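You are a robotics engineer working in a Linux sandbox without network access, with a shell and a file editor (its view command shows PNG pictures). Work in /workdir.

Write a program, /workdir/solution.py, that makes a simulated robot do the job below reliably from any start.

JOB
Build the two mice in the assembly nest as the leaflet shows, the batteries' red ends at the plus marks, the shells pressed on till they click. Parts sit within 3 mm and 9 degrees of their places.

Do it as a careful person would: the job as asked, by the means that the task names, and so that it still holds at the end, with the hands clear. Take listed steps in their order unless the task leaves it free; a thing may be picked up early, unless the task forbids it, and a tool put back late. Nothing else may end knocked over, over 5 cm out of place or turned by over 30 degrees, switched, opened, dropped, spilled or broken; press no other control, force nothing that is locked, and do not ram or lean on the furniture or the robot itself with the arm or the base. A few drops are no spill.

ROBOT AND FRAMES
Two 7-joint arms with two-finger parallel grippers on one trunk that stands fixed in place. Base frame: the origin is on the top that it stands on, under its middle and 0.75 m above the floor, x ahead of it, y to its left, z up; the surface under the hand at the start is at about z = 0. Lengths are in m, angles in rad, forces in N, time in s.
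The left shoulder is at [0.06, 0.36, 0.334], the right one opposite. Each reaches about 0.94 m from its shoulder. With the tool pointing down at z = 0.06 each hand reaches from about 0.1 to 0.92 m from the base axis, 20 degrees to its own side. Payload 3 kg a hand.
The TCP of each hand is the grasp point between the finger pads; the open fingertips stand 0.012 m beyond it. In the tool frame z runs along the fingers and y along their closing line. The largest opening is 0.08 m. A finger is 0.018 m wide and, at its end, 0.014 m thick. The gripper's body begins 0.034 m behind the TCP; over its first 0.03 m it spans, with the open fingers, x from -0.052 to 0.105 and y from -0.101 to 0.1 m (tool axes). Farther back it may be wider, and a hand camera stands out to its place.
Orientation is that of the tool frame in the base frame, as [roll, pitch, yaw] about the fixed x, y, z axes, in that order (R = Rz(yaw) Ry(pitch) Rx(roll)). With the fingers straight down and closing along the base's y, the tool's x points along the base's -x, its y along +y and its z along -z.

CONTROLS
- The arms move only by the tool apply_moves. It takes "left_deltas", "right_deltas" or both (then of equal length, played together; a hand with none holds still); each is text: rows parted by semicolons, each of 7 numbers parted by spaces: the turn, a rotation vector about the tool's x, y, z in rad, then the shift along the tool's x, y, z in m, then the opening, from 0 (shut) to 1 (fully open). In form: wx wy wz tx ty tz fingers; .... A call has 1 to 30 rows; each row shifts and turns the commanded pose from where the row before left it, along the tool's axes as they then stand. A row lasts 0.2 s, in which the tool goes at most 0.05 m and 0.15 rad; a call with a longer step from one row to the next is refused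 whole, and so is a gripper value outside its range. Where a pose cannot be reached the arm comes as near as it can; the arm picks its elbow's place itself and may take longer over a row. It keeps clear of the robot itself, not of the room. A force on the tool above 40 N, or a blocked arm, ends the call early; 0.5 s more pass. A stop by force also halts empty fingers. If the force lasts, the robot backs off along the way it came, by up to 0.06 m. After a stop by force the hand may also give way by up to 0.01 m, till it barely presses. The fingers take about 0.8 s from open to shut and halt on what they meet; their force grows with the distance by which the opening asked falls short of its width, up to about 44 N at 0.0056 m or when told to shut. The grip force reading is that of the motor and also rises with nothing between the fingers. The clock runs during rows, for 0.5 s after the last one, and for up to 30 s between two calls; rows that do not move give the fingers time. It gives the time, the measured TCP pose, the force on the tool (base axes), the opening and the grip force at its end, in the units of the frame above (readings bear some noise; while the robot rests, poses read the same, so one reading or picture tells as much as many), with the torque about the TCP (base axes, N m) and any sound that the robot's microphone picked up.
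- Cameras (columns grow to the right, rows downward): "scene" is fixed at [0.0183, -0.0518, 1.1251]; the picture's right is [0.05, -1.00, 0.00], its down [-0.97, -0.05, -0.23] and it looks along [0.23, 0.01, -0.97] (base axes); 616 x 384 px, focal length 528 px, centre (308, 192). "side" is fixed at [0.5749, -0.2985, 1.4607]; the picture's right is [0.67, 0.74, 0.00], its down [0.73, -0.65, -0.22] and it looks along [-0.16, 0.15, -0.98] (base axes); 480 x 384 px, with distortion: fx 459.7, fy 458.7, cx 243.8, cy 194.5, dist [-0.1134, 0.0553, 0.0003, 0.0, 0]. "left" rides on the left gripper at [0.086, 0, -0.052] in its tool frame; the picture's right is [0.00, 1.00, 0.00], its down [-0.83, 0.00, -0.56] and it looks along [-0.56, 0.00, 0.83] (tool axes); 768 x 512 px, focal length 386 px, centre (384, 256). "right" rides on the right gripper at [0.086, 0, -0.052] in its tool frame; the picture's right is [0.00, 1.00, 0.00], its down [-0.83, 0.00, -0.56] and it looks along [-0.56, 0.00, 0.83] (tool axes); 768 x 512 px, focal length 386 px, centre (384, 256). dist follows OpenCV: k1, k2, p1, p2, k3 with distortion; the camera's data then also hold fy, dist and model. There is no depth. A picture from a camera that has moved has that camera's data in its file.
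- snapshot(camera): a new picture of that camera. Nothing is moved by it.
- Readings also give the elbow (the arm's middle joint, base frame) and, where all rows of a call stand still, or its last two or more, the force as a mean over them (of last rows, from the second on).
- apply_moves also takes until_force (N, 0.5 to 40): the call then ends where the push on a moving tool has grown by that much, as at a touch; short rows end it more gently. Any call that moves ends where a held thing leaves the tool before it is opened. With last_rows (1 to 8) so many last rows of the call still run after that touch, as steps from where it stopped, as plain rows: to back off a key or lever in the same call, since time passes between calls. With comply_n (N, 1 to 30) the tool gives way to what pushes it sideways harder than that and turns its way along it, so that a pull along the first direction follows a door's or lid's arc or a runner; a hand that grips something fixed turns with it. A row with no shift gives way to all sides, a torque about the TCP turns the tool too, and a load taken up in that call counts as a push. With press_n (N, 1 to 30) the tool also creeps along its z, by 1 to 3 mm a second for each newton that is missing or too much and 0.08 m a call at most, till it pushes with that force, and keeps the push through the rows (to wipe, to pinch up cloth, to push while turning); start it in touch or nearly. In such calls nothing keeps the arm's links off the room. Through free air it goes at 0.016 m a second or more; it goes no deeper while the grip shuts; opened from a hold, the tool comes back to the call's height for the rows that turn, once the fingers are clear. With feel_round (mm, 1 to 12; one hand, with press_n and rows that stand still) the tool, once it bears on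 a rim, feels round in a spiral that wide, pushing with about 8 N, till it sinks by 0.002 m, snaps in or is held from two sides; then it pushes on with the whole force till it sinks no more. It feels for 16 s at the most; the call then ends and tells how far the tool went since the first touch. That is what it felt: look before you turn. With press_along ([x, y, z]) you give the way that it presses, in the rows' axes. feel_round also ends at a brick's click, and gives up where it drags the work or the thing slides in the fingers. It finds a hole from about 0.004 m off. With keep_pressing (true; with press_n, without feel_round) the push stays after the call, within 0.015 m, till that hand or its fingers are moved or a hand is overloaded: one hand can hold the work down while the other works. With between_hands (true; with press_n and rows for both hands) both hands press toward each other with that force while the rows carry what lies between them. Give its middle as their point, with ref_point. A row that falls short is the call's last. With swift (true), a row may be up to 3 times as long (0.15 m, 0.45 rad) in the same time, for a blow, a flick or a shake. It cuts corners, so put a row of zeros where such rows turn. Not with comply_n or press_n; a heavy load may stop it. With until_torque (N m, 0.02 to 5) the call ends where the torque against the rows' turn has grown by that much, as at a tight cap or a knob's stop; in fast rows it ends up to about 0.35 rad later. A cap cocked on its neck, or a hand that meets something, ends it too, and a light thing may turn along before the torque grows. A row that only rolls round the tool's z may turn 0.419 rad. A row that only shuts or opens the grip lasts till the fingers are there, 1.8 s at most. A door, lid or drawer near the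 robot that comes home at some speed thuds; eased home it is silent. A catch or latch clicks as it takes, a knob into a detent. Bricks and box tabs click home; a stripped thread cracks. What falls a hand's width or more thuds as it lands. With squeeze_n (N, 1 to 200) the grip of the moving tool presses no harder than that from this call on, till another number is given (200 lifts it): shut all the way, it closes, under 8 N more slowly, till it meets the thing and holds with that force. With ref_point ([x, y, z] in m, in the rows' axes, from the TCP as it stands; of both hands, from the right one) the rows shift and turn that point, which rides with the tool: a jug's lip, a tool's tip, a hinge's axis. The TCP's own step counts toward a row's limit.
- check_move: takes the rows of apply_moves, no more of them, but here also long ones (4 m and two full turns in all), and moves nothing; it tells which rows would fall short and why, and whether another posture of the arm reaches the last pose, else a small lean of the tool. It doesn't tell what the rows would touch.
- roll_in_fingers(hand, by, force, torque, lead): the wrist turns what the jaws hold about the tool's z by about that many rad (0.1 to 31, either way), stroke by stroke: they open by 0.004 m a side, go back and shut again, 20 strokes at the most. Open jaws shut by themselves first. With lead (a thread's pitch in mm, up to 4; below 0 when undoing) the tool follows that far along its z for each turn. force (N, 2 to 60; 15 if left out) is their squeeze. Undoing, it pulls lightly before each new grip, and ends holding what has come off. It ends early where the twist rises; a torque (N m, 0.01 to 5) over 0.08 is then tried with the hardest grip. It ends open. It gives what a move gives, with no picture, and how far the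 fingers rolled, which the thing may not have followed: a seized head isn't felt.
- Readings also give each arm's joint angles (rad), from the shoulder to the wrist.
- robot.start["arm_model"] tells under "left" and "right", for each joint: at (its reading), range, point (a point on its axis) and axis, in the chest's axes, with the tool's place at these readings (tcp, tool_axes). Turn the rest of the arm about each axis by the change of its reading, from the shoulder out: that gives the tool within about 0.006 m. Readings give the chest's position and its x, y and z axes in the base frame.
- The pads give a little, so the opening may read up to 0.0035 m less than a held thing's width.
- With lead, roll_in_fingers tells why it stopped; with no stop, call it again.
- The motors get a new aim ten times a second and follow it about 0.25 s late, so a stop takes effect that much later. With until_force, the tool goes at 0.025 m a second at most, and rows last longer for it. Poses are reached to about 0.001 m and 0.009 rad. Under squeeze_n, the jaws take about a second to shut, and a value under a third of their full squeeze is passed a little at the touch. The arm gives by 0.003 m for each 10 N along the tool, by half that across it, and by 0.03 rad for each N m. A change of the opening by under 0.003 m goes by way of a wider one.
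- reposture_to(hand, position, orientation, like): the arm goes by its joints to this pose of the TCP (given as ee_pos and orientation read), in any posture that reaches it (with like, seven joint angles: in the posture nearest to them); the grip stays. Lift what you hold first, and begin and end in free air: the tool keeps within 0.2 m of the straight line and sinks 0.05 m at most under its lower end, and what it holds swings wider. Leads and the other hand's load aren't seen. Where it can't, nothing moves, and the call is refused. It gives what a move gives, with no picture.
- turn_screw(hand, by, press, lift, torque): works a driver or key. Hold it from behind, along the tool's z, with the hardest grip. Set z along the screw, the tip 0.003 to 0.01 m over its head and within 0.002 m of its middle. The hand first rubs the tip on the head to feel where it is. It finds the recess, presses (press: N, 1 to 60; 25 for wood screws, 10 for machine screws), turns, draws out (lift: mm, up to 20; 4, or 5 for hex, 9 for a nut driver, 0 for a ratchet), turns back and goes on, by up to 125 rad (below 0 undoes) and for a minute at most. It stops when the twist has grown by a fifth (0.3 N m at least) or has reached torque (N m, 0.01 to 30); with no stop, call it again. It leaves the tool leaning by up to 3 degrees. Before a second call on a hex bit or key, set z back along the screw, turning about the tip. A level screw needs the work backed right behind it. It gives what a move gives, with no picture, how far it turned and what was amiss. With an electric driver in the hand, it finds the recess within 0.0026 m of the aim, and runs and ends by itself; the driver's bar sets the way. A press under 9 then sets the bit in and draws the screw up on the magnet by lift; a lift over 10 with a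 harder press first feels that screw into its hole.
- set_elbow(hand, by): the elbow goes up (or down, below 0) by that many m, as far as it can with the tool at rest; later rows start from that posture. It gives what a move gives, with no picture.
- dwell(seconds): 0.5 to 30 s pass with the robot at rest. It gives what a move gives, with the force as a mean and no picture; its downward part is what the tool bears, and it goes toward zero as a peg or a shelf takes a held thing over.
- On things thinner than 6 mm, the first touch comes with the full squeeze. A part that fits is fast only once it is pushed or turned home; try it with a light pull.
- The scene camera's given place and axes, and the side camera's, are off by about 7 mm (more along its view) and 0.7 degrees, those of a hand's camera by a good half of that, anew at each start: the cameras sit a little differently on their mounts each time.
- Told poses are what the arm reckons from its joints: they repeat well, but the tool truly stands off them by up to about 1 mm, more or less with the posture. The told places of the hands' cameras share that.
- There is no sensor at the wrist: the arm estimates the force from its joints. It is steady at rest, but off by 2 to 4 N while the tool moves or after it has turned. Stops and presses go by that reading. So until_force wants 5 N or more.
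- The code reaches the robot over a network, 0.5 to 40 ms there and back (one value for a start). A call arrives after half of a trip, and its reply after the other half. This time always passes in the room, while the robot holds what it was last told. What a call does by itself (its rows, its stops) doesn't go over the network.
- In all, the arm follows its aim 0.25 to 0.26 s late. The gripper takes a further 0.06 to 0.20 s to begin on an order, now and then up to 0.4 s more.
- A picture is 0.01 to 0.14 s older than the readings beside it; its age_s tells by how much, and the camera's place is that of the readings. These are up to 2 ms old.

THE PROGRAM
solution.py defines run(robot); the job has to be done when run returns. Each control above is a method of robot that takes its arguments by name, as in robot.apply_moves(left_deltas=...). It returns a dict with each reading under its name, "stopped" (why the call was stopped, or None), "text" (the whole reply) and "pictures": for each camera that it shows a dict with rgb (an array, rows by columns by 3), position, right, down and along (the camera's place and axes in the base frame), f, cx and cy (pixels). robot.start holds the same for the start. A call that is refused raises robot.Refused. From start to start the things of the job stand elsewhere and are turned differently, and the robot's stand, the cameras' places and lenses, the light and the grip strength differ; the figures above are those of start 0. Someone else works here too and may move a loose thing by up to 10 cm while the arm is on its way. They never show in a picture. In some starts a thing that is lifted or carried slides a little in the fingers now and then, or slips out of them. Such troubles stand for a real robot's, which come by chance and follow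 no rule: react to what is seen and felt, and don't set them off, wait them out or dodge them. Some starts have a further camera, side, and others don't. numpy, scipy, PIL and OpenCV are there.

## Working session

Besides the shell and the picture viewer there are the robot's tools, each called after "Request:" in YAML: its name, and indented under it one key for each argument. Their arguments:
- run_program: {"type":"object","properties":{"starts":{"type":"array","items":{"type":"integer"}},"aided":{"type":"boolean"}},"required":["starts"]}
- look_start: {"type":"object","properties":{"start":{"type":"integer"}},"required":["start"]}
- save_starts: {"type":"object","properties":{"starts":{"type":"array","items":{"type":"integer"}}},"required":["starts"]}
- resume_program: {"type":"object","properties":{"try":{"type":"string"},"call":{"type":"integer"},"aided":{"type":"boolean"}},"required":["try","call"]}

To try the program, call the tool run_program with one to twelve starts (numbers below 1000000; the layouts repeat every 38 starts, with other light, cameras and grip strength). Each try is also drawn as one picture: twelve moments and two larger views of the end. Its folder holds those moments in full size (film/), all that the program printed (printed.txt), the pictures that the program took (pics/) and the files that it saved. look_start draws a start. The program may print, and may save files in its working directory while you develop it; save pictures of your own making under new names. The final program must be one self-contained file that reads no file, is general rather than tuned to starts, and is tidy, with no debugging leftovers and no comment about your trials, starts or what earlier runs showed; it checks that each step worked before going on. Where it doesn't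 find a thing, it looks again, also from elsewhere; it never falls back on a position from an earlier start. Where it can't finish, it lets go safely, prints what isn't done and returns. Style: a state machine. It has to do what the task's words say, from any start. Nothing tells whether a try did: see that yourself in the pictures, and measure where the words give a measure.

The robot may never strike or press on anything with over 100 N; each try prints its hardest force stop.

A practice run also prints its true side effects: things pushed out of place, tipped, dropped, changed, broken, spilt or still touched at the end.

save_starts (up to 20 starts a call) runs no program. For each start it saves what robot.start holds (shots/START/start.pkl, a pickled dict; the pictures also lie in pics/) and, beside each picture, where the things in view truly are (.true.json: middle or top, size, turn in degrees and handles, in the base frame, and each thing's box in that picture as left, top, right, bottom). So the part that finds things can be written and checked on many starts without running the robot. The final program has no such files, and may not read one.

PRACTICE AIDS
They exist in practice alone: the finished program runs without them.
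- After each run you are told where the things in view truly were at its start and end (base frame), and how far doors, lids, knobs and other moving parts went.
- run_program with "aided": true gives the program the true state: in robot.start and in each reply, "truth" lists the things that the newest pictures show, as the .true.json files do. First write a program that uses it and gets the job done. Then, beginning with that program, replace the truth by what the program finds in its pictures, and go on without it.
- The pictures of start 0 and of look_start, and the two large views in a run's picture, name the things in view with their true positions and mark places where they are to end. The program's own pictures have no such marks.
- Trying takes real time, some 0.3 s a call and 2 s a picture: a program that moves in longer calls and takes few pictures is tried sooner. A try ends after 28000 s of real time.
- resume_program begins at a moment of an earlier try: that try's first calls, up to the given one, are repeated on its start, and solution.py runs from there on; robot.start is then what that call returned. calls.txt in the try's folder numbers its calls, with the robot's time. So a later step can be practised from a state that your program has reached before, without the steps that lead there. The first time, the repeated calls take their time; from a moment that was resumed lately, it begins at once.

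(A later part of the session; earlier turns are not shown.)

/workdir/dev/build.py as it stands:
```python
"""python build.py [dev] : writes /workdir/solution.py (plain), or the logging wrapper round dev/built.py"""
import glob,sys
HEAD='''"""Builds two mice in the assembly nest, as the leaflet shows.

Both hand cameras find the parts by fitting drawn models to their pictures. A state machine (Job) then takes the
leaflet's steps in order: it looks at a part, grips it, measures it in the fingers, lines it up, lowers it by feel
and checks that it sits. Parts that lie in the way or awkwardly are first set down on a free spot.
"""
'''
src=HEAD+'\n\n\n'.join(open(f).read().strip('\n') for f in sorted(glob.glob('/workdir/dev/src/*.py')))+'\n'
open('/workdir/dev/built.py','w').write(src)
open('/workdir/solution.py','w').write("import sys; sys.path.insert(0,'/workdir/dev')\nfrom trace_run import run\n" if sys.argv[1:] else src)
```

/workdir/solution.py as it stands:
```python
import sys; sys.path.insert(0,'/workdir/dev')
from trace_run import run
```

```bash
cd /workdir/dev; cat src/j_job.py
```

```text
# ---------------------------------------------------------------- the job

SURVEY_VIEWS = {"left": ((0.36, 0.55, 0), (0.38, 0.3, 0), (0.33, 0.08, 0)),     # the camera's x, y and sideways tilt
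                "right": ((0.33, -0.13, 0), (0.38, -0.34, 0), (0.38, -0.39, -28))}
NUDGES = np.array([(0, 0, 0), (0, 0, 0), (1.2, 0, 0), (-1.2, 0, 0)]) * MM     # where to aim, try by try, along the tool's axes
SWEEPS = ((0.32, (0.18, 0.47), 4), (0.22, (0.12, 0.3, 0.5), 6))     # searches of the bench: distance, x of the rows, columns
SLIPS = [shift(x * MM, 0, z * MM) @ about(0.6 * TIP * UP, turn("y", swing))     # how a part may have slid between the pads
         for xs, zs, swings in (((0, -5, 5), (0, 5, 9), (0,)), ((0, -5, 5), (5,), (-12, 12)), ((0,), (7,), (-24, 24)))
         for x, z, swing in itertools.product(xs, zs, swings)]
PATIENCE = 16       # setbacks in a row before giving up


class State(Enum):
    SURVEY = auto()     # find the nest, the leaflet and the parts from high up
    CHOOSE = auto()     # decide which part comes next
    SEARCH = auto()     # look elsewhere for a part that is missing
    EXAMINE = auto()    # look closely at the part and its neighbours
    PLAN = auto()       # choose arm and grip, or something to move out of the way first
    SHOVE = auto()      # push a part out of a tight place
    GRASP = auto()
    INSPECT = auto()    # measure how the part lies in the fingers, and decide where it goes
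    ALIGN = auto()      # carry it there and line it up
    LOWER = auto()      # lower it by feel, and press a shell till it clicks
    RELEASE = auto()
    PRESS = auto()      # press on a shell that hasn't clicked yet
    CHECK = auto()      # see that it sits in its place
    RECOVER = auto()    # get clear after a setback
    FINISH = auto()
    DONE = auto()


class Job:
    def __init__(self, robot):
        self.rig = Rig(robot)
        self.space = self.rig.space
        self.bench = Bench(self.space)
        self.planner = Planner(self.space, self.bench)
        self.steps = [dict(step) for step in STEPS]     # what is still to be built
        self.arm = self.rig.arms[0]                     # the arm at work
        self.part, self.colours = None, []              # the part in hand, and the mice that may take it (none: set it aside)
        self.pick = self.put = None
        self.search_views, self.given_up = [], set()    # where to look for what is missing, and kinds that weren't found
        self.second_views = []                          # a view from the side that didn't agree with the one from above
        self.surveys = self.sweeps = self.setbacks = self.tries = self.presses = 0

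    def run(self):
        state = State.SURVEY
        while state is not State.DONE:
            try:
                state = getattr(self, state.name.lower())()
            except (Setback, self.rig.robot.Refused) as trouble:
                print(f"Setback in {state.name}: {trouble}")
                self.setbacks += 1
                state = State.RECOVER if self.setbacks < PATIENCE else State.FINISH

    # ------------------------------------------------------------ looking round

    def survey(self):
        if self.surveys == 4:
            return State.FINISH
        aside = np.array([(0, 0), (-0.05, 0.06), (0.02, 0.11), (-0.03, 0.03)][self.surveys])
        self.surveys += 1
        for arm in self.rig.arms:
            self.rig.move(arm, shift(z=max(0.38 - arm.pose[2, 3], 0)) @ arm.aim, pace=0.04, rest=0)
        views = []
        for arm in self.rig.arms:
            for *spot, tilt in SURVEY_VIEWS[arm.name]:
                cameras = [shift(*spot + aside, 0.43) @ turn("x", tilt) @ turn("z", yaw) @ turn("x", 180) for yaw in (0, 180)]
                views.append(self.view_from([arm], cameras, 0, park=bool(views)))
        self.bench.scan(views, list(self.bench.things))
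        if not (self.bench.of(NEST) and self.bench.of(LEAFLET)):
            print("The nest or the leaflet isn't found; looking again.")
            return State.SURVEY
        self.space.lay_out(self.bench.nest, *self.bench.of(LEAFLET))
        view = self.look_at(self.bench.nest.centre, 0.24)
        self.refit(self.bench.nest, view, (4, 4, 0.7, 0.2, 0.2, 0.5), (12, 4, 2))
        self.refresh(view, self.bench.nest.centre, 0.15)
        return State.CHOOSE

    def view_from(self, arms, cameras, costs, park=True):
        """A view from the handiest of these camera poses."""
        ways = [(cost + 0.3 * (arm is not self.arm), joints, pose, arm) for arm in arms
                for cost, joints, pose in self.rig.ways_to(arm, np.array(cameras) @ inverse(arm.mount), costs)[:1]]
        if not ways:
            raise Setback("no arm can look there")
        _, joints, pose, arm = min(ways, key=lambda way: way[0] + self.planner.spoilt[way[3]])
        self.use(arm, park)
        self.planner.spoilt[arm] += 1
        self.rig.swing(arm, joints, pose)
        self.planner.spoilt[arm] -= 1
        self.rig.open_up(arm)
        return self.rig.look(arm)

    def look_at(self, point, distance):
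        options = list(itertools.product((1, 1.25, 1.6), range(0, 360, 30), (0, -17, -34, -46, 17)))
        cameras = [shift(*point[:2]) @ turn("z", yaw) @ turn("x", tilt) @ shift(z=distance * further) @ turn("x", 180)
                   for further, yaw, tilt in options]
        return self.view_from(self.rig.arms, cameras, [4 * (further - 1) + abs(tilt) / 40 for further, _, tilt in options])

    def use(self, arm, park=True):
        if park:
            self.rig.park(self.space.other(arm))
        self.arm = arm

    def refit(self, thing, view, slack, reaches, also=()):
        others = scene_of(self.bench.around(thing.centre, thing.mesh.radius, thing) + list(also))
        thing.pose, thing.score = fit(thing.mesh, thing.pose, [view], others, slack, reaches)

    def refresh(self, view, point, reach, stale=()):
        """Find afresh the loose things that a view shows round a point, and any that are missing."""
        hidden = view.covered(view.fingers)
        stale = list(stale)
        for thing in self.bench.parts + self.bench.of(HOLDER):
            column, row = np.clip(view.project(thing.points), 0, np.array(hidden.shape[::-1]) - 1).astype(int).T
            if hidden[row, column].mean() < 0.1 and np.linalg.norm(thing.centre - point) < reach:
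                stale.append(thing)
        found = self.bench.scan([view] + self.second_views, set(stale), (point[:2] - reach, point[:2] + reach))
        for thing in set(stale):
            if self.bench.missing()[thing.kind] and not any(coincides(thing, [other]) for other in found if other.kind is thing.kind):
                self.miss(thing.kind, thing.centre)
        return found

    def miss(self, kind, point):
        """Note that a part is gone from where it was, so that the search begins there."""
        self.bench.upset.add(kind)
        self.search_views[:0] = [(point * (1, 1, 0), distance) for distance in (0.2, 0.3)]

    def dismiss(self, part):
        """Forget a part that seems to have been something else."""
        self.bench.things.remove(part)
        self.bench.ghosts.append(part)
        self.miss(part.kind, part.centre)
        self.setbacks -= 0.6

    def search(self):
        if not self.search_views:
            if self.sweeps == len(SWEEPS):
                self.given_up.update(self.bench.missing())
                return State.CHOOSE
            distance, rows, columns = SWEEPS[self.sweeps]
            points = [np.array([x, self.bench.nest.centre[1] + y, 0]) for x in rows for y in np.linspace(-0.42, 0.42, columns)]
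            points.sort(key=lambda point: np.linalg.norm(point - self.arm.pose[:3, 3]))
            self.search_views = [(point, distance) for point in points]
            self.sweeps += 1
            self.bench.upset.update(self.bench.missing())
            self.bench.ghosts.clear()
        point, distance = self.search_views.pop(0)
        self.refresh(self.look_at(point, distance), point, 0.85 * distance)
        return State.CHOOSE

    # ------------------------------------------------------------ deciding

    def choose(self):
        if not self.steps:
            return State.FINISH
        if set(self.bench.missing()) - self.given_up:
            return State.SEARCH
        step = self.steps[0]
        in_nest = [part for part in self.bench.parts if part.kind not in step.values() and lies_over(part, self.bench.nest)
                   and (part.kind is not WHEEL or WHEEL in self.bench.upset)]
        choices = [(part, []) for part in in_nest] or [(part, [colour for colour in step if step[colour] is part.kind])
                                                       for part in self.bench.of(*step.values())]
        if not choices:
            return State.FINISH
        picks = [self.planner.fetch(*choice) for choice in choices]
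        costs = [(pick.cost + 0.5 * (pick.arm is not self.arm) if pick else 100) - 200 * lies_over(part, self.bench.nest)
                 for pick, (part, _) in zip(picks, choices)]
        best = int(np.argmin(costs))
        self.part, self.colours = choices[best]
        self.arm = picks[best].arm if picks[best] else self.arm
        return State.EXAMINE

    def examine(self):
        expected, kind, point = self.part, self.part.kind, self.part.centre
        view = self.look_at(point, 0.19)
        for mouse in nearby(self.bench.mice.values(), point, 0):
            self.refit(mouse, view, (2, 2, 0.7, 0.3, 0.3, 1.5), (8, 4, 2))
        found = [thing for thing in self.refresh(view, point, 0.14, [expected]) if thing.kind is kind]
        self.part = min(found, key=lambda thing: np.linalg.norm(thing.centre - point), default=None)
        if not self.part:
            self.bench.ghosts.append(expected)
            raise Setback(f"the {kind.name} isn't where it was")
        if np.linalg.norm(self.part.centre - point) > 0.04:
            raise Setback(f"the {kind.name} seems to lie elsewhere")
        if self.part.score < kind.plain - 0.1 * self.sweeps:
            self.dismiss(self.part)
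            raise Setback(f"what seemed to be a {kind.name} doesn't look like one from close by")
        return self.judge(self.colours) or State.PLAN

    def plan(self):
        obstacle = self.planner.burden(self.part)
        self.pick = None if obstacle else self.planner.fetch(self.part, self.colours)
        if self.pick:
            return State.GRASP
        remedy = obstacle or self.planner.remedy(self.part, self.colours)
        if not remedy:
            raise Setback(f"there is no way to grip the {self.part.kind.name}")
        self.setbacks += 0.5
        if isinstance(remedy, Reach):
            self.pick = remedy
            return State.SHOVE
        self.part, self.colours = remedy, []
        return State.EXAMINE

    def shove(self):
        reach, arm, rig = self.pick, self.pick.arm, self.rig
        self.planner.spoilt[arm, round(np.arctan2(*reach.push[1::-1, 3]) / DEG) % 360] += 2
        self.touch_down(reach, 0)
        if arm.pose[2, 3] > reach.pose[2, 3] + 0.002:
            raise Setback(f"the fingers met something beside the {self.part.kind.name}")
        start = arm.aim
        rig.slide(arm, reach.push @ start, pace=0.004, until_force=10)
        way = (arm.pose - start)[:3, 3] * (1, 1, 0)
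        self.part.pose = shift(*0.8 * way) @ self.part.pose
        self.bench.upset.add(self.part.kind)
        rig.slide(arm, shift(*-0.004 * unit(way)) @ arm.aim, pace=0.002, rest=0, until_force=8)
        self.lift()
        return State.EXAMINE

    def travel(self, reach):
        self.planner.missed.append(reach)
        self.rig.swing(reach.arm, reach.joints, reach.raised)
        self.planner.missed.pop()

    def touch_down(self, reach, beyond):
        """Bring the empty fingers down by feel to a pose, or so far beyond it."""
        arm, rig = reach.arm, self.rig
        self.second_views = []
        self.lift()
        self.use(arm)
        rig.jaws(arm, reach.gap)
        self.travel(reach)
        rig.move(arm, shift(z=0.012 if beyond else 0.03) @ reach.pose, until_force=10)
        rig.slide(arm, shift(z=-beyond) @ reach.pose, pace=0.001 if beyond else 0.004, until_force=7)

    # ------------------------------------------------------------ picking up

    def grasp(self):
        part, pick, arm, rig = self.part, self.pick, self.pick.arm, self.rig
        self.use(arm)
        self.planner.spoilt[arm, pick.grip] += 2
        self.planner.spoilt[arm] += 0.5
        hover, opening = shift(z=min(0.045, pick.rise)) @ pick.pose, min(pick.grip.span + pick.gap, OPEN)
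        rig.jaws(arm, OPEN if self.space.admits(fingers_at(hover, OPEN)) else opening)
        self.travel(pick)
        rig.move(arm, hover, until_force=10)
        before, aslant = part.pose, lean(part.pose) > 3 * DEG
        view = rig.look(arm)
        self.refit(part, view, (2, 2, 1.5, 3, 3, 3) if aslant else (2, 2, 0.35, 0.4, 0.4, 3), (12, 4, 2))
        part.pose = upright(part.kind, part.pose, UP)
        score = part.score + (part.kind is RECEIVER and cap_score(view, part.pose, self.bench.around(part.centre, 0.02, part)))
        if score < part.kind.shows - 0.08 * len(self.second_views) or gap(before, part.pose)[0] > 0.006:
            if self.second_views and part.kind in self.bench.upset:
                self.dismiss(part)
            part.pose, self.second_views = before, [view]
            self.planner.spoilt[arm, pick.grip] -= 1.5
            raise Setback(f"the {part.kind.name} doesn't show where it lay")
        self.second_views = []
        pose = gripping(part, pick.grip)
        arm.opening = opening
        rig.move(arm, shift(z=0.028) @ pose, rest=4, until_force=10)
        rig.slide(arm, pose, pace=0.004, until_force=7)
        if arm.pose[2, 3] > pose[2, 3] + 0.002:
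            raise Setback(f"the fingers stopped {(arm.pose[2, 3] - pose[2, 3]) / MM:.0f} mm above the {part.kind.name}")
        if pick.grip.span > pick.grip.width + MM:      # pads that stand askew first turn the part gently
            rig.jaws(arm, 0, 4)
        rig.jaws(arm, 0, part.kind.squeeze)
        if not pick.grip.width - 0.004 < arm.width < pick.grip.span + 0.002:
            width = arm.width
            rig.jaws(arm, opening)
            if width < 0.002 and part.kind in self.bench.upset:
                self.dismiss(part)
            raise Setback(f"the fingers shut to {width / MM:.1f} mm on the {part.kind.name}")
        square = arm.width < (pick.grip.width + pick.grip.span) / 2
        nominal = pick.grip.held if square else inverse(pick.grip.tool)
        arm.grip = pose_of(step_of(inverse(arm.pose) @ part.pose @ pick.grip.tool) * (1, 0, 1, 0, 1, 0)) @ nominal
        arm.load, self.tries, self.presses = part, 0, 0
        self.bench.things.remove(part)
        self.planner.spoilt[arm, pick.grip] -= 1.5
        self.planner.spoilt[arm] -= 0.5
        rig.move(arm, shift(z=pick.rise) @ pose)
        return State.INSPECT

    def measure_grip(self, view):
        """Fit the held part; gives how far it has shifted in the fingers."""
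        arm, part = self.arm, self.part
        if arm.width < 0.002:
            raise Setback(f"the {part.kind.name} has left the fingers")
        before, middle = arm.grip, shift(*part.mesh.centre)
        others, axes = scene_of(self.bench.around(apply(arm.pose @ before, part.mesh.centre), 0.15)), arm.pose[:3, :3]

        def attempt(slip, slack, reaches, doubt):
            pose, score = fit(part.mesh, arm.pose @ slip @ before, [view], others, slack, reaches, axes)
            grip = upright(part.kind, inverse(arm.pose) @ pose, -UP)
            distance, angle = gap(upright(part.kind, before, -UP) @ middle, grip @ middle)
            return score - doubt * (0.03 + part.kind.wary * (distance / 0.05 + angle / (250 * DEG))), score, grip

        fits = [attempt(shift(), (1, 0.4, 0.5, 1, 1.5, 1.2), (4, 2, 2), 0)]
        fits += [attempt(slip, (2, 0.5, 2, 2, 6, 3), (12, 4, 2), 1) for slip in SLIPS]
        _, part.score, arm.grip = max(fits, key=lambda found: found[0])
        part.pose = arm.pose @ arm.grip
        points = part.mesh.centre[None] if part.kind.round else part.mesh.points
        return np.linalg.norm(apply(arm.grip, points) - apply(before, points), axis=1).max()

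    def inspect(self):
        self.measure_grip(self.rig.look(self.arm))
        doubtful = self.part.score < 0.3 or self.tries >= len(NUDGES)
        self.put = self.planner.destination(replace(self.pick, joints=self.arm.joints), [] if doubtful else self.colours)
        if not self.put:
            raise Setback(f"there is no way to put the {self.part.kind.name} down")
        return State.ALIGN

    # ------------------------------------------------------------ putting down

    def goal(self):
        """The tool's pose that brings the held part to its place."""
        return self.put.target @ inverse(self.arm.grip)

    def align(self):
        arm, put, rig = self.arm, self.put, self.rig
        self.travel(put)
        rig.move(arm, shift(z=self.part.kind.hover) @ self.goal(), until_force=10)
        view = rig.look(arm)
        if self.measure_grip(view) > 0.003:
            raise Setback(f"the {self.part.kind.name} has shifted in the fingers")
        if put.host:
            self.refit(put.host, view, (1.5, 1.5, 0.6, 0.3, 0.3, 1), (8, 4, 2), [self.part])
        return State.LOWER

    def lower(self):
        arm, put, kind, rig = self.arm, self.put, self.part.kind, self.rig
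        goal = shift(z=put.drop) @ self.goal()
        aim = goal @ shift(*NUDGES[self.tries % len(NUDGES)])
        self.tries += 1
        rig.sounds.clear()
        near = 0.01 - put.drop / 2
        if rig.slide(arm, shift(z=kind.hover - put.drop) @ aim, shift(z=near) @ aim, pace=0.005, until_force=8):
            aim = shift(*0.7 * (arm.aim - arm.pose)[:2, 3]) @ aim
            rig.slide(arm, shift(z=near) @ aim, shift(z=-0.005 + put.drop / 3) @ aim, pace=0.001, rest=0, until_force=6)
        clicks = kind.clicks and put.colour

        def height():
            return arm.pose[2, 3] - goal[2, 3]

        if clicks and height() < 0.0045 and not self.heard_click():
            rig.slide(arm, shift(z=-0.015) @ arm.pose, pace=0.001, rest=0, until_force=22)
        elif not clicks and height() > 0.0015:
            rig.slide(arm, shift(z=-height() - 0.004) @ arm.pose, pace=0.001, rest=0, until_force=9)
        if arm.width < 0.002:
            raise Setback(f"the {kind.name} has left the fingers")
        low, high = (-0.0037 - put.drop, 0.002) if put.host and not clicks else (-np.inf, 0.0045)
        if not low < height() < high and self.tries < 2 * len(NUDGES) and not self.heard_click():
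            raise Setback(f"the {kind.name} came to rest {height() / MM:+.1f} mm off its height")
        return State.RELEASE

    def heard_click(self):
        return self.part.kind.clicks and any(word in str(self.rig.sounds) for word in ("snap", "click"))

    def let_go(self, gap):
        arm = self.arm
        push = arm.pose[2, 3] - arm.aim[2, 3]
        if push > 0.002:
            self.rig.slide(arm, shift(z=push - MM) @ arm.aim, pace=0.005)
        self.part.pose = arm.pose @ arm.grip
        self.bench.things.append(self.part)
        arm.load = None
        self.rig.jaws(arm, arm.width + gap)

    def release(self):
        arm, put, part = self.arm, self.put, self.part
        self.let_go(put.gap)
        part.pose = put.target
        self.rig.move(arm, shift(z=0.01) @ arm.aim, pace=0.004, rest=0)
        if put.colour:
            return State.CHECK
        if lean(part.pose) > 3 * DEG:
            self.bench.upset.add(part.kind)
        self.planner.spoilt[part.kind] += 3
        self.setbacks += 0.5
        self.lift()
        return State.CHOOSE

    def press(self):
        arm, rig = self.put.arm, self.rig
        self.presses += 1
        rig.sounds.clear()
        self.touch_down(self.put, 0.008)
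        for force in (20, 30):
            if not self.heard_click():
                rig.slide(arm, shift(z=-0.02) @ arm.pose, pace=0.001, rest=0, until_force=force)
        rig.move(arm, shift(z=0.005) @ arm.pose, rest=0)
        return State.CHECK

    def check(self):
        arm, put, part = self.arm, self.put, self.part
        self.rig.move(arm, shift(z=0.025) @ arm.aim)
        self.rig.open_up(arm)
        view = self.rig.look(arm)
        self.refit(put.host, view, (1.5, 1.5, 0.6, 0.3, 0.3, 1), (8, 4, 2))
        part.pose = put.target
        if not self.heard_click():
            self.refit(part, view, (2, 2, 1.5, 2, 2, 3), (10, 4, 2))
        state = (self.heard_click() or part.score > 0.3) and self.judge([put.colour])
        if not state:
            self.bench.upset.add(part.kind)
            raise Setback(f"the {part.kind.name} doesn't seem to sit in its place")
        self.lift()
        return state

    def judge(self, colours):
        """What follows if the part lies at its place in one of these mice: the next part, or pressing it home."""
        part, middle = self.part, shift(*self.part.mesh.centre)
        for colour, twin in itertools.product(colours, part.kind.twins):
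            host = self.bench.mice.get(colour, self.bench.nest)
            distance, angle = gap(host.pose @ part.kind.seat @ twin @ middle, upright(part.kind, part.pose, UP) @ middle)
            if part.kind.clicks and not self.heard_click():
                self.put = self.planner.pressing(part, colour) if distance < 0.006 and angle < 9 * DEG and self.presses < 2 else None
                return self.put and State.PRESS
            if distance < 0.0025 and angle < 6 * DEG:
                self.count_in(colour)
                return State.CHOOSE
        return None

    def count_in(self, colour):
        part, bench = self.part, self.bench
        bench.things.remove(part)
        bench.built.append(part)
        if colour in bench.mice:
            bench.mice[colour].mesh = bench.mice[colour].mesh.joined(part.mesh, part.kind.seat)
        else:
            bench.mice[colour] = replace(part)
        del self.steps[0][colour]
        self.steps = [step for step in self.steps if step]
        self.planner.spoilt.clear()
        self.planner.missed.clear()
        self.rig.sounds.clear()
        self.search_views, self.setbacks, self.sweeps, self.presses = [], 0, 0, 0
        print(f"The {colour} mouse has its {part.kind.name}.")

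    # ------------------------------------------------------------ setbacks and the end

    def lift(self):
        """Rise straight up till the fingers and their load are above all that lies on the bench."""
        arm = self.arm
        lowest = min(arm.pose[2, 3] - TIP, apply(arm.pose @ arm.grip, arm.load.mesh.points)[:, 2].min() if arm.load else np.inf)
        if lowest < CARRY - 0.003:
            self.rig.move(arm, shift(z=CARRY - lowest + arm.pose[2, 3] - arm.aim[2, 3]) @ arm.aim)

    def recover(self):
        arm = self.arm
        if arm.load and arm.width < 0.002:
            self.miss(arm.load.kind, (arm.before + arm.pose)[:3, 3] / 2)
            self.bench.ghosts.clear()
            self.planner.missed.clear()
            arm.load = None
            arm.opening = arm.width
        self.lift()
        if arm.load:
            return State.INSPECT
        return State.CHOOSE if self.bench.of(NEST) and self.bench.of(LEAFLET) else State.SURVEY

    def finish(self):
        arm = self.arm
        try:
            if arm.load:
                self.lift()
                self.put = self.planner.standing(self.pick, arm.load, arm.grip)
                if self.put:
                    self.rig.swing(arm, self.put.joints, self.put.raised)
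        except (Setback, self.rig.robot.Refused) as trouble:
            print(f"Setback while putting the {self.part.kind.name} away: {trouble}")
        try:
            if arm.load:
                self.rig.slide(arm, shift(z=TIP - arm.pose[2, 3]) @ arm.pose, pace=0.004, until_force=6)
                self.let_go(0.008)
            self.lift()
            self.rig.park(arm)
            self.rig.park(self.space.other(arm))
        except (Setback, self.rig.robot.Refused) as trouble:
            print(f"Setback while withdrawing: {trouble}")
        undone = [f"the {colour} mouse's {kind.name}" for step in self.steps for colour, kind in step.items()]
        print("Not built in: " + ", ".join(undone) if undone else "Both mice are built.")
        return State.DONE


def run(robot):
    Job(robot).run()
```

```bash
cd /workdir/dev; cat src/g_kinds.py; cat src/f_rig.py
```

```text
# ---------------------------------------------------------------- kinds of things, their grips and their seats

SURE = 0.1      # grips that cost less are the ones to seat a part from, or to turn it upright


@dataclass(eq=False)
class Grip:
    tool: np.ndarray        # the tool's pose in the part's frame
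    skew: np.ndarray        # the part of that by which the pads stand askew; the shutting fingers may turn it away
    width: float            # the part's width between the pads, square and askew
    span: float
    cost: float             # 0 for the surest grip

    @property
    def held(self):
        """The part's pose in the tool's frame, once it lies square between the pads."""
        return self.skew @ inverse(self.tool)


def both_ways(*angles):
    return (0, *(side * angle for angle in angles for side in (-1, 1)))


def pinch(x, tips, width, cost=0.0, y=0.0, yaw=0.0, length=17, bite=3, tilts=(0,), twists=(0,), rolls=(0,)):
    """Grips from above on a piece of this width and length at (x, y), with the fingers' lowest point at the height tips (mm).

    The hand stands either way round; it is tilted about its closing line, twisted about the vertical and rolled sideways.
    The pads' lowest stretch, about as high as bite, is centred on the piece.
    """
    grips = []
    for way, tilt, twist, roll in itertools.product((0, 180), tilts, twists, rolls):
        square = turn("z", yaw) @ turn("y", tilt) @ turn("z", way) @ DOWN
        if square[2, 0] < -0.7:     # the camera would hang lower than the fingers
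            continue
        edge = apply(square, np.c_[PAD_EDGE[:, 0], np.zeros(len(PAD_EDGE)), PAD_EDGE[:, 1]])
        spot = np.average(edge, axis=0, weights=np.exp(-edge[:, 2] / bite))
        lift = tips - edge[:, 2].min() + (width / 2 + 12) * np.sin(abs(roll) * DEG)
        square = shift(*np.array([x - spot[0], y - spot[1], lift]) * MM) @ square
        tool = about(np.array([x, y, tips + 3]) * MM, turn("z", yaw + twist) @ turn("x", roll) @ turn("z", -yaw)) @ square
        span = (width + length * np.sin(abs(twist) * DEG)) / np.cos(twist * DEG) + 6 * np.sin(abs(roll) * DEG)
        extra = 0.3 * bool(tilt) + abs(tilt) / 40 + bool(twist) + abs(twist) / 20 + abs(roll) / 8
        grips.append(Grip(tool, inverse(square) @ tool, width * MM, span * MM, cost + extra))
    return grips


def turned_grips(grips, motion, cost=0.0):
    return [replace(grip, tool=motion @ grip.tool, cost=grip.cost + cost) for grip in grips]


def righting(grips):
    """These grips, marked as the ones to choose for a part that must be turned upright."""
    return [replace(grip, cost=SURE / 2) for grip in grips]


TILTS = both_ways(14, 24, 32, 42, 50)


def base_grips():
    grips = pinch(-5, 1.2, 57.4, tilts=TILTS) + pinch(8, 1.2, 57.1, 0.4) + pinch(-18, 1.2, 57.5, 0.6, tilts=TILTS)
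    return grips + pinch(-35, 9.5, 18.4, 2, tilts=TILTS) + pinch(-35, 9.5, 10.9, 2, yaw=90, tilts=TILTS)


def board_grips():
    grips = pinch(7.95, 9.8, 14.6, length=10, tilts=both_ways(12, 25, 38), twists=both_ways(20))
    grips += pinch(7.95, 7.8, 14.6, rolls=(-13, 13), tilts=both_ways(20))
    grips += pinch(-12, 1.9, 9.9, 2.5, length=10.8, tilts=TILTS)
    for angle in (98, 106, 112, 118, 132, 148, 164, 180, 200):      # for one that lies upside down
        over = turned_grips(pinch(12.9, -1.5, 35.7), about(np.array([12.9, 0, 4]) * MM, turn("y", angle)), angle / 100)
        grips += righting(over) if angle < 120 else over
    return grips + pinch(7.95, 5.5, 10, 1, yaw=90) + pinch(7.95, 9.8, 10, 1.2, yaw=90, length=14.6, tilts=TILTS, twists=both_ways(20))


def wheel_grips():
    grips = pinch(0, 3.6, 6.8)
    for (tilt, tips), side in itertools.product(((15, 4.9), (30, 5.7), (45, 5.9)), (-1, 1)):
        grips += turned_grips(pinch(0, tips, 6.8), turn("y", side * tilt), tilt / 40)
    for tilt in both_ways(35, 55, 70):
        grips += turned_grips(pinch(0, -3, 21.4, yaw=90), turn("x", tilt), 2)
    return grips


def battery_grips():
    grips = pinch(0, -2.2, 10, yaw=90) + pinch(0, -3.4, 10, 0.2, yaw=90, tilts=TILTS, twists=both_ways(20, 40))
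    grips += pinch(0, -3.4, 43.7, 1.5, length=4, tilts=TILTS) + pinch(0, -0.8, 43.7, 1.8, length=4, tilts=TILTS)
    for side in (-1, 1):
        leaning = side * np.array([33, 51])
        grips += pinch(side * 6, -3.6, 43.7, 2.5, length=4, tilts=leaning, twists=both_ways(15))
        grips += pinch(0, -3.4, 10, 1.5, y=side * 12, yaw=90, tilts=TILTS, twists=both_ways(25, 40))
        grips += pinch(0, -3.6, 10, 2, y=side * 17, yaw=90, tilts=leaning, twists=both_ways(10, 20))
        grips += pinch(0, -3.6, 10, 2.5, y=side * 20, yaw=90, tilts=leaning)
    return grips


def receiver_grips():
    grips = pinch(0, 9.5, 15.6, tilts=TILTS) + pinch(0, 9.5, 7.5, 0.8, yaw=90, bite=8, tilts=TILTS)
    grips += pinch(0, 6, 15.6, length=7.5, bite=30, tilts=TILTS, twists=(-20, -10, 10, 20))
    grips += pinch(0, 5, 7.5, 0.8, yaw=90, length=15.6, bite=30, tilts=TILTS, twists=(-25, -12, 12, 25))
    over = about(14.8 * MM * UP, turn("y", 180))
    for width, yaw in ((15.6, 0), (7.5, 90)):
        grips += turned_grips(pinch(0, 12.4, width, yaw=yaw, tilts=both_ways(20)), over, 1)
    grips += righting(turned_grips(pinch(0, 12.4, 15.6, tilts=(-40, -30, 30, 40)), over))
    for side, (axis, width, yaw) in itertools.product((-90, 90), (("y", 15.6, 0), ("x", 7.5, 90))):
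        lying = about(14.8 * MM * UP, turn(axis, side))
        grips += turned_grips(pinch(0, 12, width, yaw=yaw, tilts=both_ways(25)), lying, 1)
        raising = turned_grips(pinch(0, 12, width, yaw=yaw, tilts=(-50, -46, 46, 50)), shift(z=3.5 * MM) @ lying)
        grips += righting(grip for grip in raising if lean(grip.tool) > 90 * DEG)
    return grips


def shell_grips(end, near):
    grips = pinch(end * near, 1.5, 57.3, tilts=TILTS, rolls=both_ways(7)) + pinch(end * 19, 1.5, 56.6, 1, tilts=TILTS)
    grips += pinch(end * near, 9.2, 57.3, 1.2, tilts=TILTS) + pinch(end * 13, 1.5, 57.3, 1, tilts=TILTS, twists=(-15, 15), length=8)
    over = about(np.array([end * 8.5, 0, 3.5]) * MM, turn("y", -end * 164))
    grips += turned_grips(pinch(end * 8.5, -2, 57.3, tilts=both_ways(20, 36)), over, 1)
    raising = turned_grips(pinch(end * 8.5, -2, 57.3, tilts=(-43, -41, 41, 43)), over)
    return grips + righting(grip for grip in raising if (turn("y", end * 54) @ grip.tool)[2, 0] > 0.8 and lean(grip.tool) < 90 * DEG)


@functools.cache
def fingertip_poses():
    """The tool in all its slants, with its shut fingertips just above the origin."""
    slants = np.array([grip.tool for grip in pinch(0, 2, 0, tilts=both_ways(12, 20, 25, 29, 33, 42, 50), rolls=both_ways(8, 16, 24))])
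    slants = slants[clearance(apply(slants, HAND_BALLS[:, :3]), HAND_BALLS[:, 3], [TABLE]) > 3 * MM]
    return np.concatenate([turn("z", yaw) @ slants for yaw in range(0, 180, 10)])


FLAT = ("y", 0)
TOPPLES = tuple(((axis, side * angle), FLAT) for axis, angle in (("x", 12), ("y", 25), ("y", 54)) for side in (-1, 1))
EITHER_WAY = (shift(), turn("z", 180))


@dataclass(eq=False)
class Kind:
    name: str
    mesh: Mesh
    count: int = 1
    yaws: range = range(0, 360, 15)         # the headings to try when looking for it
    seeds: int = 4                          # how many likely places to try
    least: float = 0.6                      # the least score at which it is worth a closer look
    plain: float = 1.0                      # the score that it should reach from close by
    shows: float = 0.5                      # the share of its edges that should show under the hand
    rests: tuple = (FLAT,)                  # the turns that give its ways of lying
    falls: tuple = ()                       # further ways of lying after a fall
    topples: tuple = TOPPLES                # slants at which it may be let go, each with the way that it then lies
    perches: bool = False                   # it may well lie aslant on other things
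    round: bool = False                     # a turn about its y makes no difference
    grips: tuple = ()
    seat: np.ndarray = None                 # its place in the mouse (a base's: in its half of the nest)
    twins: tuple = (shift(),)               # turns that make no difference there
    hover: float = 0.015                    # how far above its seat it is lined up
    drop: float = 0.0                       # how far above its seat the fingers must stop
    squeeze: float = 200
    clicks: bool = False
    wary: float = 0.25                      # how much better it must fit after a slide in the fingers for that to be believed

    def rest_at(self, pose):
        """The way of lying that is nearest to a pose."""
        return max(self.rests + self.falls, key=lambda rest: max(turn(*rest)[2, :3] @ (pose @ twin)[2, :3] for twin in self.twins))


NEST = Kind("nest", nest_mesh(), yaws=range(-20, 21, 5), seeds=2)
LEAFLET = Kind("leaflet", leaflet_mesh())
HOLDER = Kind("holder", holder_mesh(), 2, range(-90, 90, 8))
CRADLE = shift(z=0.0258)    # a wheel's place in a holder

BOARD = Kind("circuit board", board_mesh(), 2, plain=0.9, falls=(("y", -148), ("y", 180)), perches=True, grips=board_grips(),
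             seat=shift(0.0192, 0, 0.0105), squeeze=25)
WHEEL = Kind("wheel", wheel_mesh(), 2, seeds=10, least=0.68, plain=0.8, falls=(("x", 55),), round=True, grips=wheel_grips(),
             seat=shift(0.02715, 0, 0.0251), twins=EITHER_WAY, squeeze=25, wary=4)
BATTERY = Kind("battery", battery_mesh(), 2, plain=1.15, perches=True, round=True, grips=battery_grips(),
               seat=shift(-0.016, 0, 0.0132), hover=0.02, drop=0.0053, squeeze=25, wary=1)
RECEIVER = Kind("receiver", receiver_mesh(), 2, range(0, 360, 20), seeds=8, least=0.85, shows=0.1,
                rests=(FLAT, ("y", 90)), falls=(("x", 90), ("y", 180)),
                topples=((("x", 12), FLAT), (("y", 120), ("y", 90)), (("x", 115), ("x", 90))),
                grips=receiver_grips(), seat=shift(-0.035, 0, 0.008), twins=EITHER_WAY, hover=0.013, wary=4)

COLOURS = {"white": 0.055, "blue": -0.055}      # each mouse's half of the nest
BASES = {colour: Kind(f"{colour} base", base_mesh(colour), grips=base_grips(), seat=shift(y=y, z=0.0198), hover=0.022)
         for colour, y in COLOURS.items()}
SHELLS, COVERS = ({colour: Kind(f"{colour} {name}", shell_mesh(colour, end), plain=1.05, shows=0.3, falls=(("y", end * 164),),
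                                grips=shell_grips(end, near), seat=shift(z=0.0068), hover=0.035, clicks=True) for colour in COLOURS}
                  for name, end, near in (("button shell", 1, 11.5), ("battery cover", -1, 9.5)))

# The leaflet's steps, each with the kind of part for either mouse.
STEPS = [BASES, *(dict.fromkeys(COLOURS, kind) for kind in (BOARD, WHEEL, BATTERY, RECEIVER)), SHELLS, COVERS]

# Things are looked for in this order, so that the plainer ones are blanked out for the rest.
SEARCH_ORDER = [[NEST], [LEAFLET], [HOLDER], [BOARD], [*BASES.values(), *SHELLS.values(), *COVERS.values()],
                [WHEEL], [BATTERY], [RECEIVER]]


def upright(kind, pose, up):
    """A pose with a round part turned about its axle so that its z points as far up as it can."""
    return pose @ turn("y", np.arctan2(pose[:3, 0] @ up, pose[:3, 2] @ up) / DEG) if kind.round else pose
# ---------------------------------------------------------------- the robot's controls

class Setback(Exception):
    """Something didn't go as planned."""


class Rig:
    """The robot, with its readings kept in the arms."""

    def __init__(self, robot):
        self.robot = robot
        start = robot.start
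        chest = shift(*start["chest position"])
        chest[:3, :3] = np.transpose(start["chest axes"])
        self.arms = [Arm(name, start["arm_model"][name], chest) for name in ("left", "right")]
        self.space = Space(self.arms)
        self.sounds = []
        self.read(start)
        for arm in self.arms:
            arm.aim = arm.pose
            arm.mount = inverse(arm.pose) @ camera_pose(start["pictures"][arm.name])

    def read(self, reply):
        for arm in self.arms:
            arm.before, arm.pose = arm.pose, shift(*reply[arm.name + "_ee_pos"])
            arm.pose[:3, :3] = Rotation.from_euler("xyz", reply[arm.name + "_orientation"]).as_matrix()
            arm.joints = np.array(reply[arm.name + "_joint angles"])
            arm.width, arm.force = reply[arm.name + "_width"], np.array(reply[arm.name + "_force"])
        self.stop = reply.get("stopped")
        self.sounds += [reply["heard"]] if reply.get("heard") else []
        return not self.stop

    def play(self, arm, way, **options):
        """Aim at these poses, one a row; true if nothing stopped the arm."""
        for first in range(0, len(way), 30):
            poses = [arm.aim] + way[first:first + 30]
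            steps = [step_of(inverse(a) @ b) for a, b in zip(poses, poses[1:])]
            rows = [" ".join(f"{value:.7f}" for value in (*step[3:], *step[:3], arm.opening / OPEN)) for step in steps]
            if not self.read(self.robot.apply_moves(**{arm.name + "_deltas": "; ".join(rows)}, **options)):
                on_line = "on the row's line" in self.stop
                arm.aim = nearest_on(poses, arm.pose) if on_line else arm.pose
                return False
            arm.aim = arm.pose if "press_n" in options else poses[-1]
            distance, angle = gap(arm.aim, arm.pose)
            if distance > 0.015 or angle > 5 * DEG:
                self.stop, arm.aim = "it fell short", arm.pose
                return False
        return True

    def slide(self, arm, *poses, pace=0.02, rest=2, **options):
        """Go straight through these poses, at a pace in m a row."""
        way = []
        for here, pose in zip((arm.aim, *poses), poses):
            whole = step_of(inverse(here) @ pose)
            count = int(max(np.linalg.norm(whole[:3]) / pace, np.linalg.norm(whole[3:]) / 0.12)) + 1
            way += [here @ pose_of(whole * (k + 1) / count) for k in range(count)]
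        return self.play(arm, way + way[-1:] * rest, **options)

    def move(self, arm, pose, **options):
        """A straight move that nothing should stop."""
        if not self.slide(arm, pose, **options):
            raise Setback(f"the {arm.name} arm was stopped: {self.stop}")

    def jaws(self, arm, opening, squeeze=200):
        arm.opening = float(np.clip(opening, 0, OPEN))
        if abs(arm.width - arm.opening) > 0.001:
            self.play(arm, [arm.aim] * 3, squeeze_n=squeeze)

    def open_up(self, arm):
        """Take the fingers out of the camera's view, if there is room for that."""
        if self.space.admits(fingers_at(arm.pose, OPEN)):
            self.jaws(arm, OPEN)

    def swing(self, arm, joints, pose=None):
        """Go by the joints to a posture, along a clear way and in hops too short to stray from it."""
        way = self.space.route(arm, joints, self.space.other(arm).joints)
        if way is None:
            raise Setback(f"the {arm.name} arm has no clear way")
        hops = []
        for here, corner in zip([arm.joints, *way], way):
            count = int(np.abs((corner - here) * JOINT_WEIGHTS).max() / 0.7) + 1
            hops += list(np.linspace(here, corner, count + 1)[1:])
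        for hop in hops:
            aim = pose if pose is not None and hop is hops[-1] else arm.tool(hop)
            angles = Rotation.from_matrix(aim[:3, :3]).as_euler("xyz")
            try:
                arrived = self.read(self.robot.reposture_to(hand=arm.name, position=aim[:3, 3].tolist(),
                                                            orientation=angles.tolist(), like=hop.tolist()))
                arm.aim = aim if arrived else arm.pose
            except self.robot.Refused:      # rows may go nearer to the other arm
                arrived = self.slide(arm, *arm.tool(np.linspace(arm.joints, hop, 8)[1:-1]), aim, pace=0.03)
            if not arrived:
                raise Setback(f"the {arm.name} arm was stopped: {self.stop}")
            if arm.load and arm.width < 0.002:
                raise Setback(f"the {arm.load.kind.name} has left the fingers")

    def ways_to(self, arm, poses, costs):
        """The cost, joint angles and pose of the free postures that reach any of the poses, best first."""
        joints, strain = arm.postures(np.array(poses))
        which, kind = np.nonzero(np.isfinite(strain))
        joints = joints[which, kind]
        room = self.space.travel_room(arm, joints, self.space.other(arm).rest)
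        cost = (strain + np.reshape(costs, (-1, 1)))[which, kind] + 40 * (MARGIN - room) + 0.15 * np.abs(joints - arm.joints) @ JOINT_WEIGHTS
        return [(cost[k], joints[k], poses[which[k]]) for k in np.argsort(cost) if room[k] > 0.003]

    def park(self, arm):
        if np.abs(arm.joints - arm.rest).max() > 0.2:
            self.swing(arm, arm.rest)

    def picture(self, arm):
        picture = self.robot.snapshot(camera=arm.name)["pictures"][arm.name]
        rgb = picture["rgb"].astype(np.float32)
        if arm.tint is None:
            arm.tint = unit(np.median(rgb[200:].reshape(-1, 3), axis=0)) * 3 ** 0.5
        rgb /= (arm.tint * np.median(rgb[200::4, ::4])).astype(np.float32)
        return rgb, (picture["f"], picture["cx"], picture["cy"])

    def look(self, arm):
        rgb, lens = self.picture(arm)
        if not arm.sighted:
            self.sight(arm, rgb, lens)
        return View(rgb, lens, arm.pose @ arm.mount, [(fingers_mesh(round(arm.width / MM, 1)), arm.pose)])

    @staticmethod
    def sight(arm, rgb, lens):
        """Correct the camera's place on the hand from where it sees the open fingers."""
        views, mesh, slack = [View(rgb, lens, DOWN @ arm.mount, [])], fingers_mesh(round(arm.width / MM)), (4, 4, 4, 0.4, 0.4, 0.4)
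        fits = []
        for offset in sorted(itertools.product((0, -0.006, 0.006), repeat=3), key=np.linalg.norm):
            seed = DOWN @ arm.mount @ shift(*offset) @ inverse(arm.mount)
            fits.append(fit(mesh, seed, views, [], slack, (24, 8, 3), home=DOWN))
            if sum(score > 0.5 for _, score in fits) == 2:
                break
        pose, score = fit(mesh, max(fits, key=lambda found: found[1])[0], views, [], slack, (3, 2, 2), home=DOWN)
        if score > 0.45:
            arm.mount, arm.sighted = inverse(pose) @ DOWN @ arm.mount, True


def camera_pose(picture):
    pose = shift(*picture["position"])
    pose[:3, :3] = Rotation.from_matrix(np.transpose([picture[key] for key in ("right", "down", "along")])).as_matrix()
    return pose


def nearest_on(way, pose):
    """The pose along a way that lies nearest to a given one."""
    along = [a @ pose_of(share * step_of(inverse(a) @ b)) for a, b in zip(way, way[1:]) for share in np.linspace(0, 1, 21)]
    return min(along, key=lambda other: np.linalg.norm(other[:3, 3] - pose[:3, 3]))
```

```bash
cd /workdir/dev; cp -r src src_bak7; python build.py; wc -l ../solution.py; cat both.sh; cat t_find.py | head -50
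```

```text
2287 ../solution.py
#!/bin/bash
# usage: both.sh script args... : runs halves in parallel
export OMP_NUM_THREADS=1 OPENBLAS_NUM_THREADS=1; s=$1; shift; A=("$@"); h=$(( (${#A[@]}+1)/2 ))
python $s "${A[@]:0:$h}" > /tmp/a.txt 2>&1 & python $s "${A[@]:$h}" > /tmp/b.txt 2>&1; wait; cat /tmp/a.txt /tmp/b.txt
from off import *
def report(n,known,t):
    TR=truths(n); out=[]
    for th in known:
        c=th.centre; cand=[u for u in TR if u['name']==TN.get(th.kind.name)]; e=''
        if cand:
            u=min(cand,key=lambda u:np.hypot(*(c[:2]-u['centre'][:2]))); d=np.hypot(*(c[:2]-u['centre'][:2]))/MM; dy=(np.degrees(np.arctan2(-th.pose[0,1],th.pose[1,1]))-90-u['yaw']+180)%360-180
            if th.kind in(HOLDER,RECEIVER,WHEEL): dy=(dy+90)%180-90
            if d>7 or abs(dy)>15: e=' !%.0fmm %.0fdeg(%.2f,%.2f)t%d'%(d,dy,c[0],c[1],u['tilt'])
        if e or th.score<th.kind.least+.25: out.append('%s %.2f%s'%(''.join(w[:3] for w in th.kind.name.split()),th.score,e))
    for u in TR:
        if u['name'] in TN.values() and u['centre'][1]<.61 and not any(TN.get(t.kind.name)==u['name'] and np.hypot(*(t.centre[:2]-u['centre'][:2]))<.03 for t in known): out.append('MISS %s %s'%(u['name'],u['centre']))
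    if out or len(known)!=18: print(n,len(known),'%.0fs'%t,'; '.join(out),flush=True)
if __name__=='__main__':
  for n in map(int,sys.argv[1:]):
    t0=time.time(); rig,views=prep(n); b=Bench(rig.space); known=b.scan(views); report(n,known,time.time()-t0)
    pickle.dump([(t.kind.name,t.pose,t.score) for t in known],open(f'/workdir/survey/found{n}.pkl','wb'))
```

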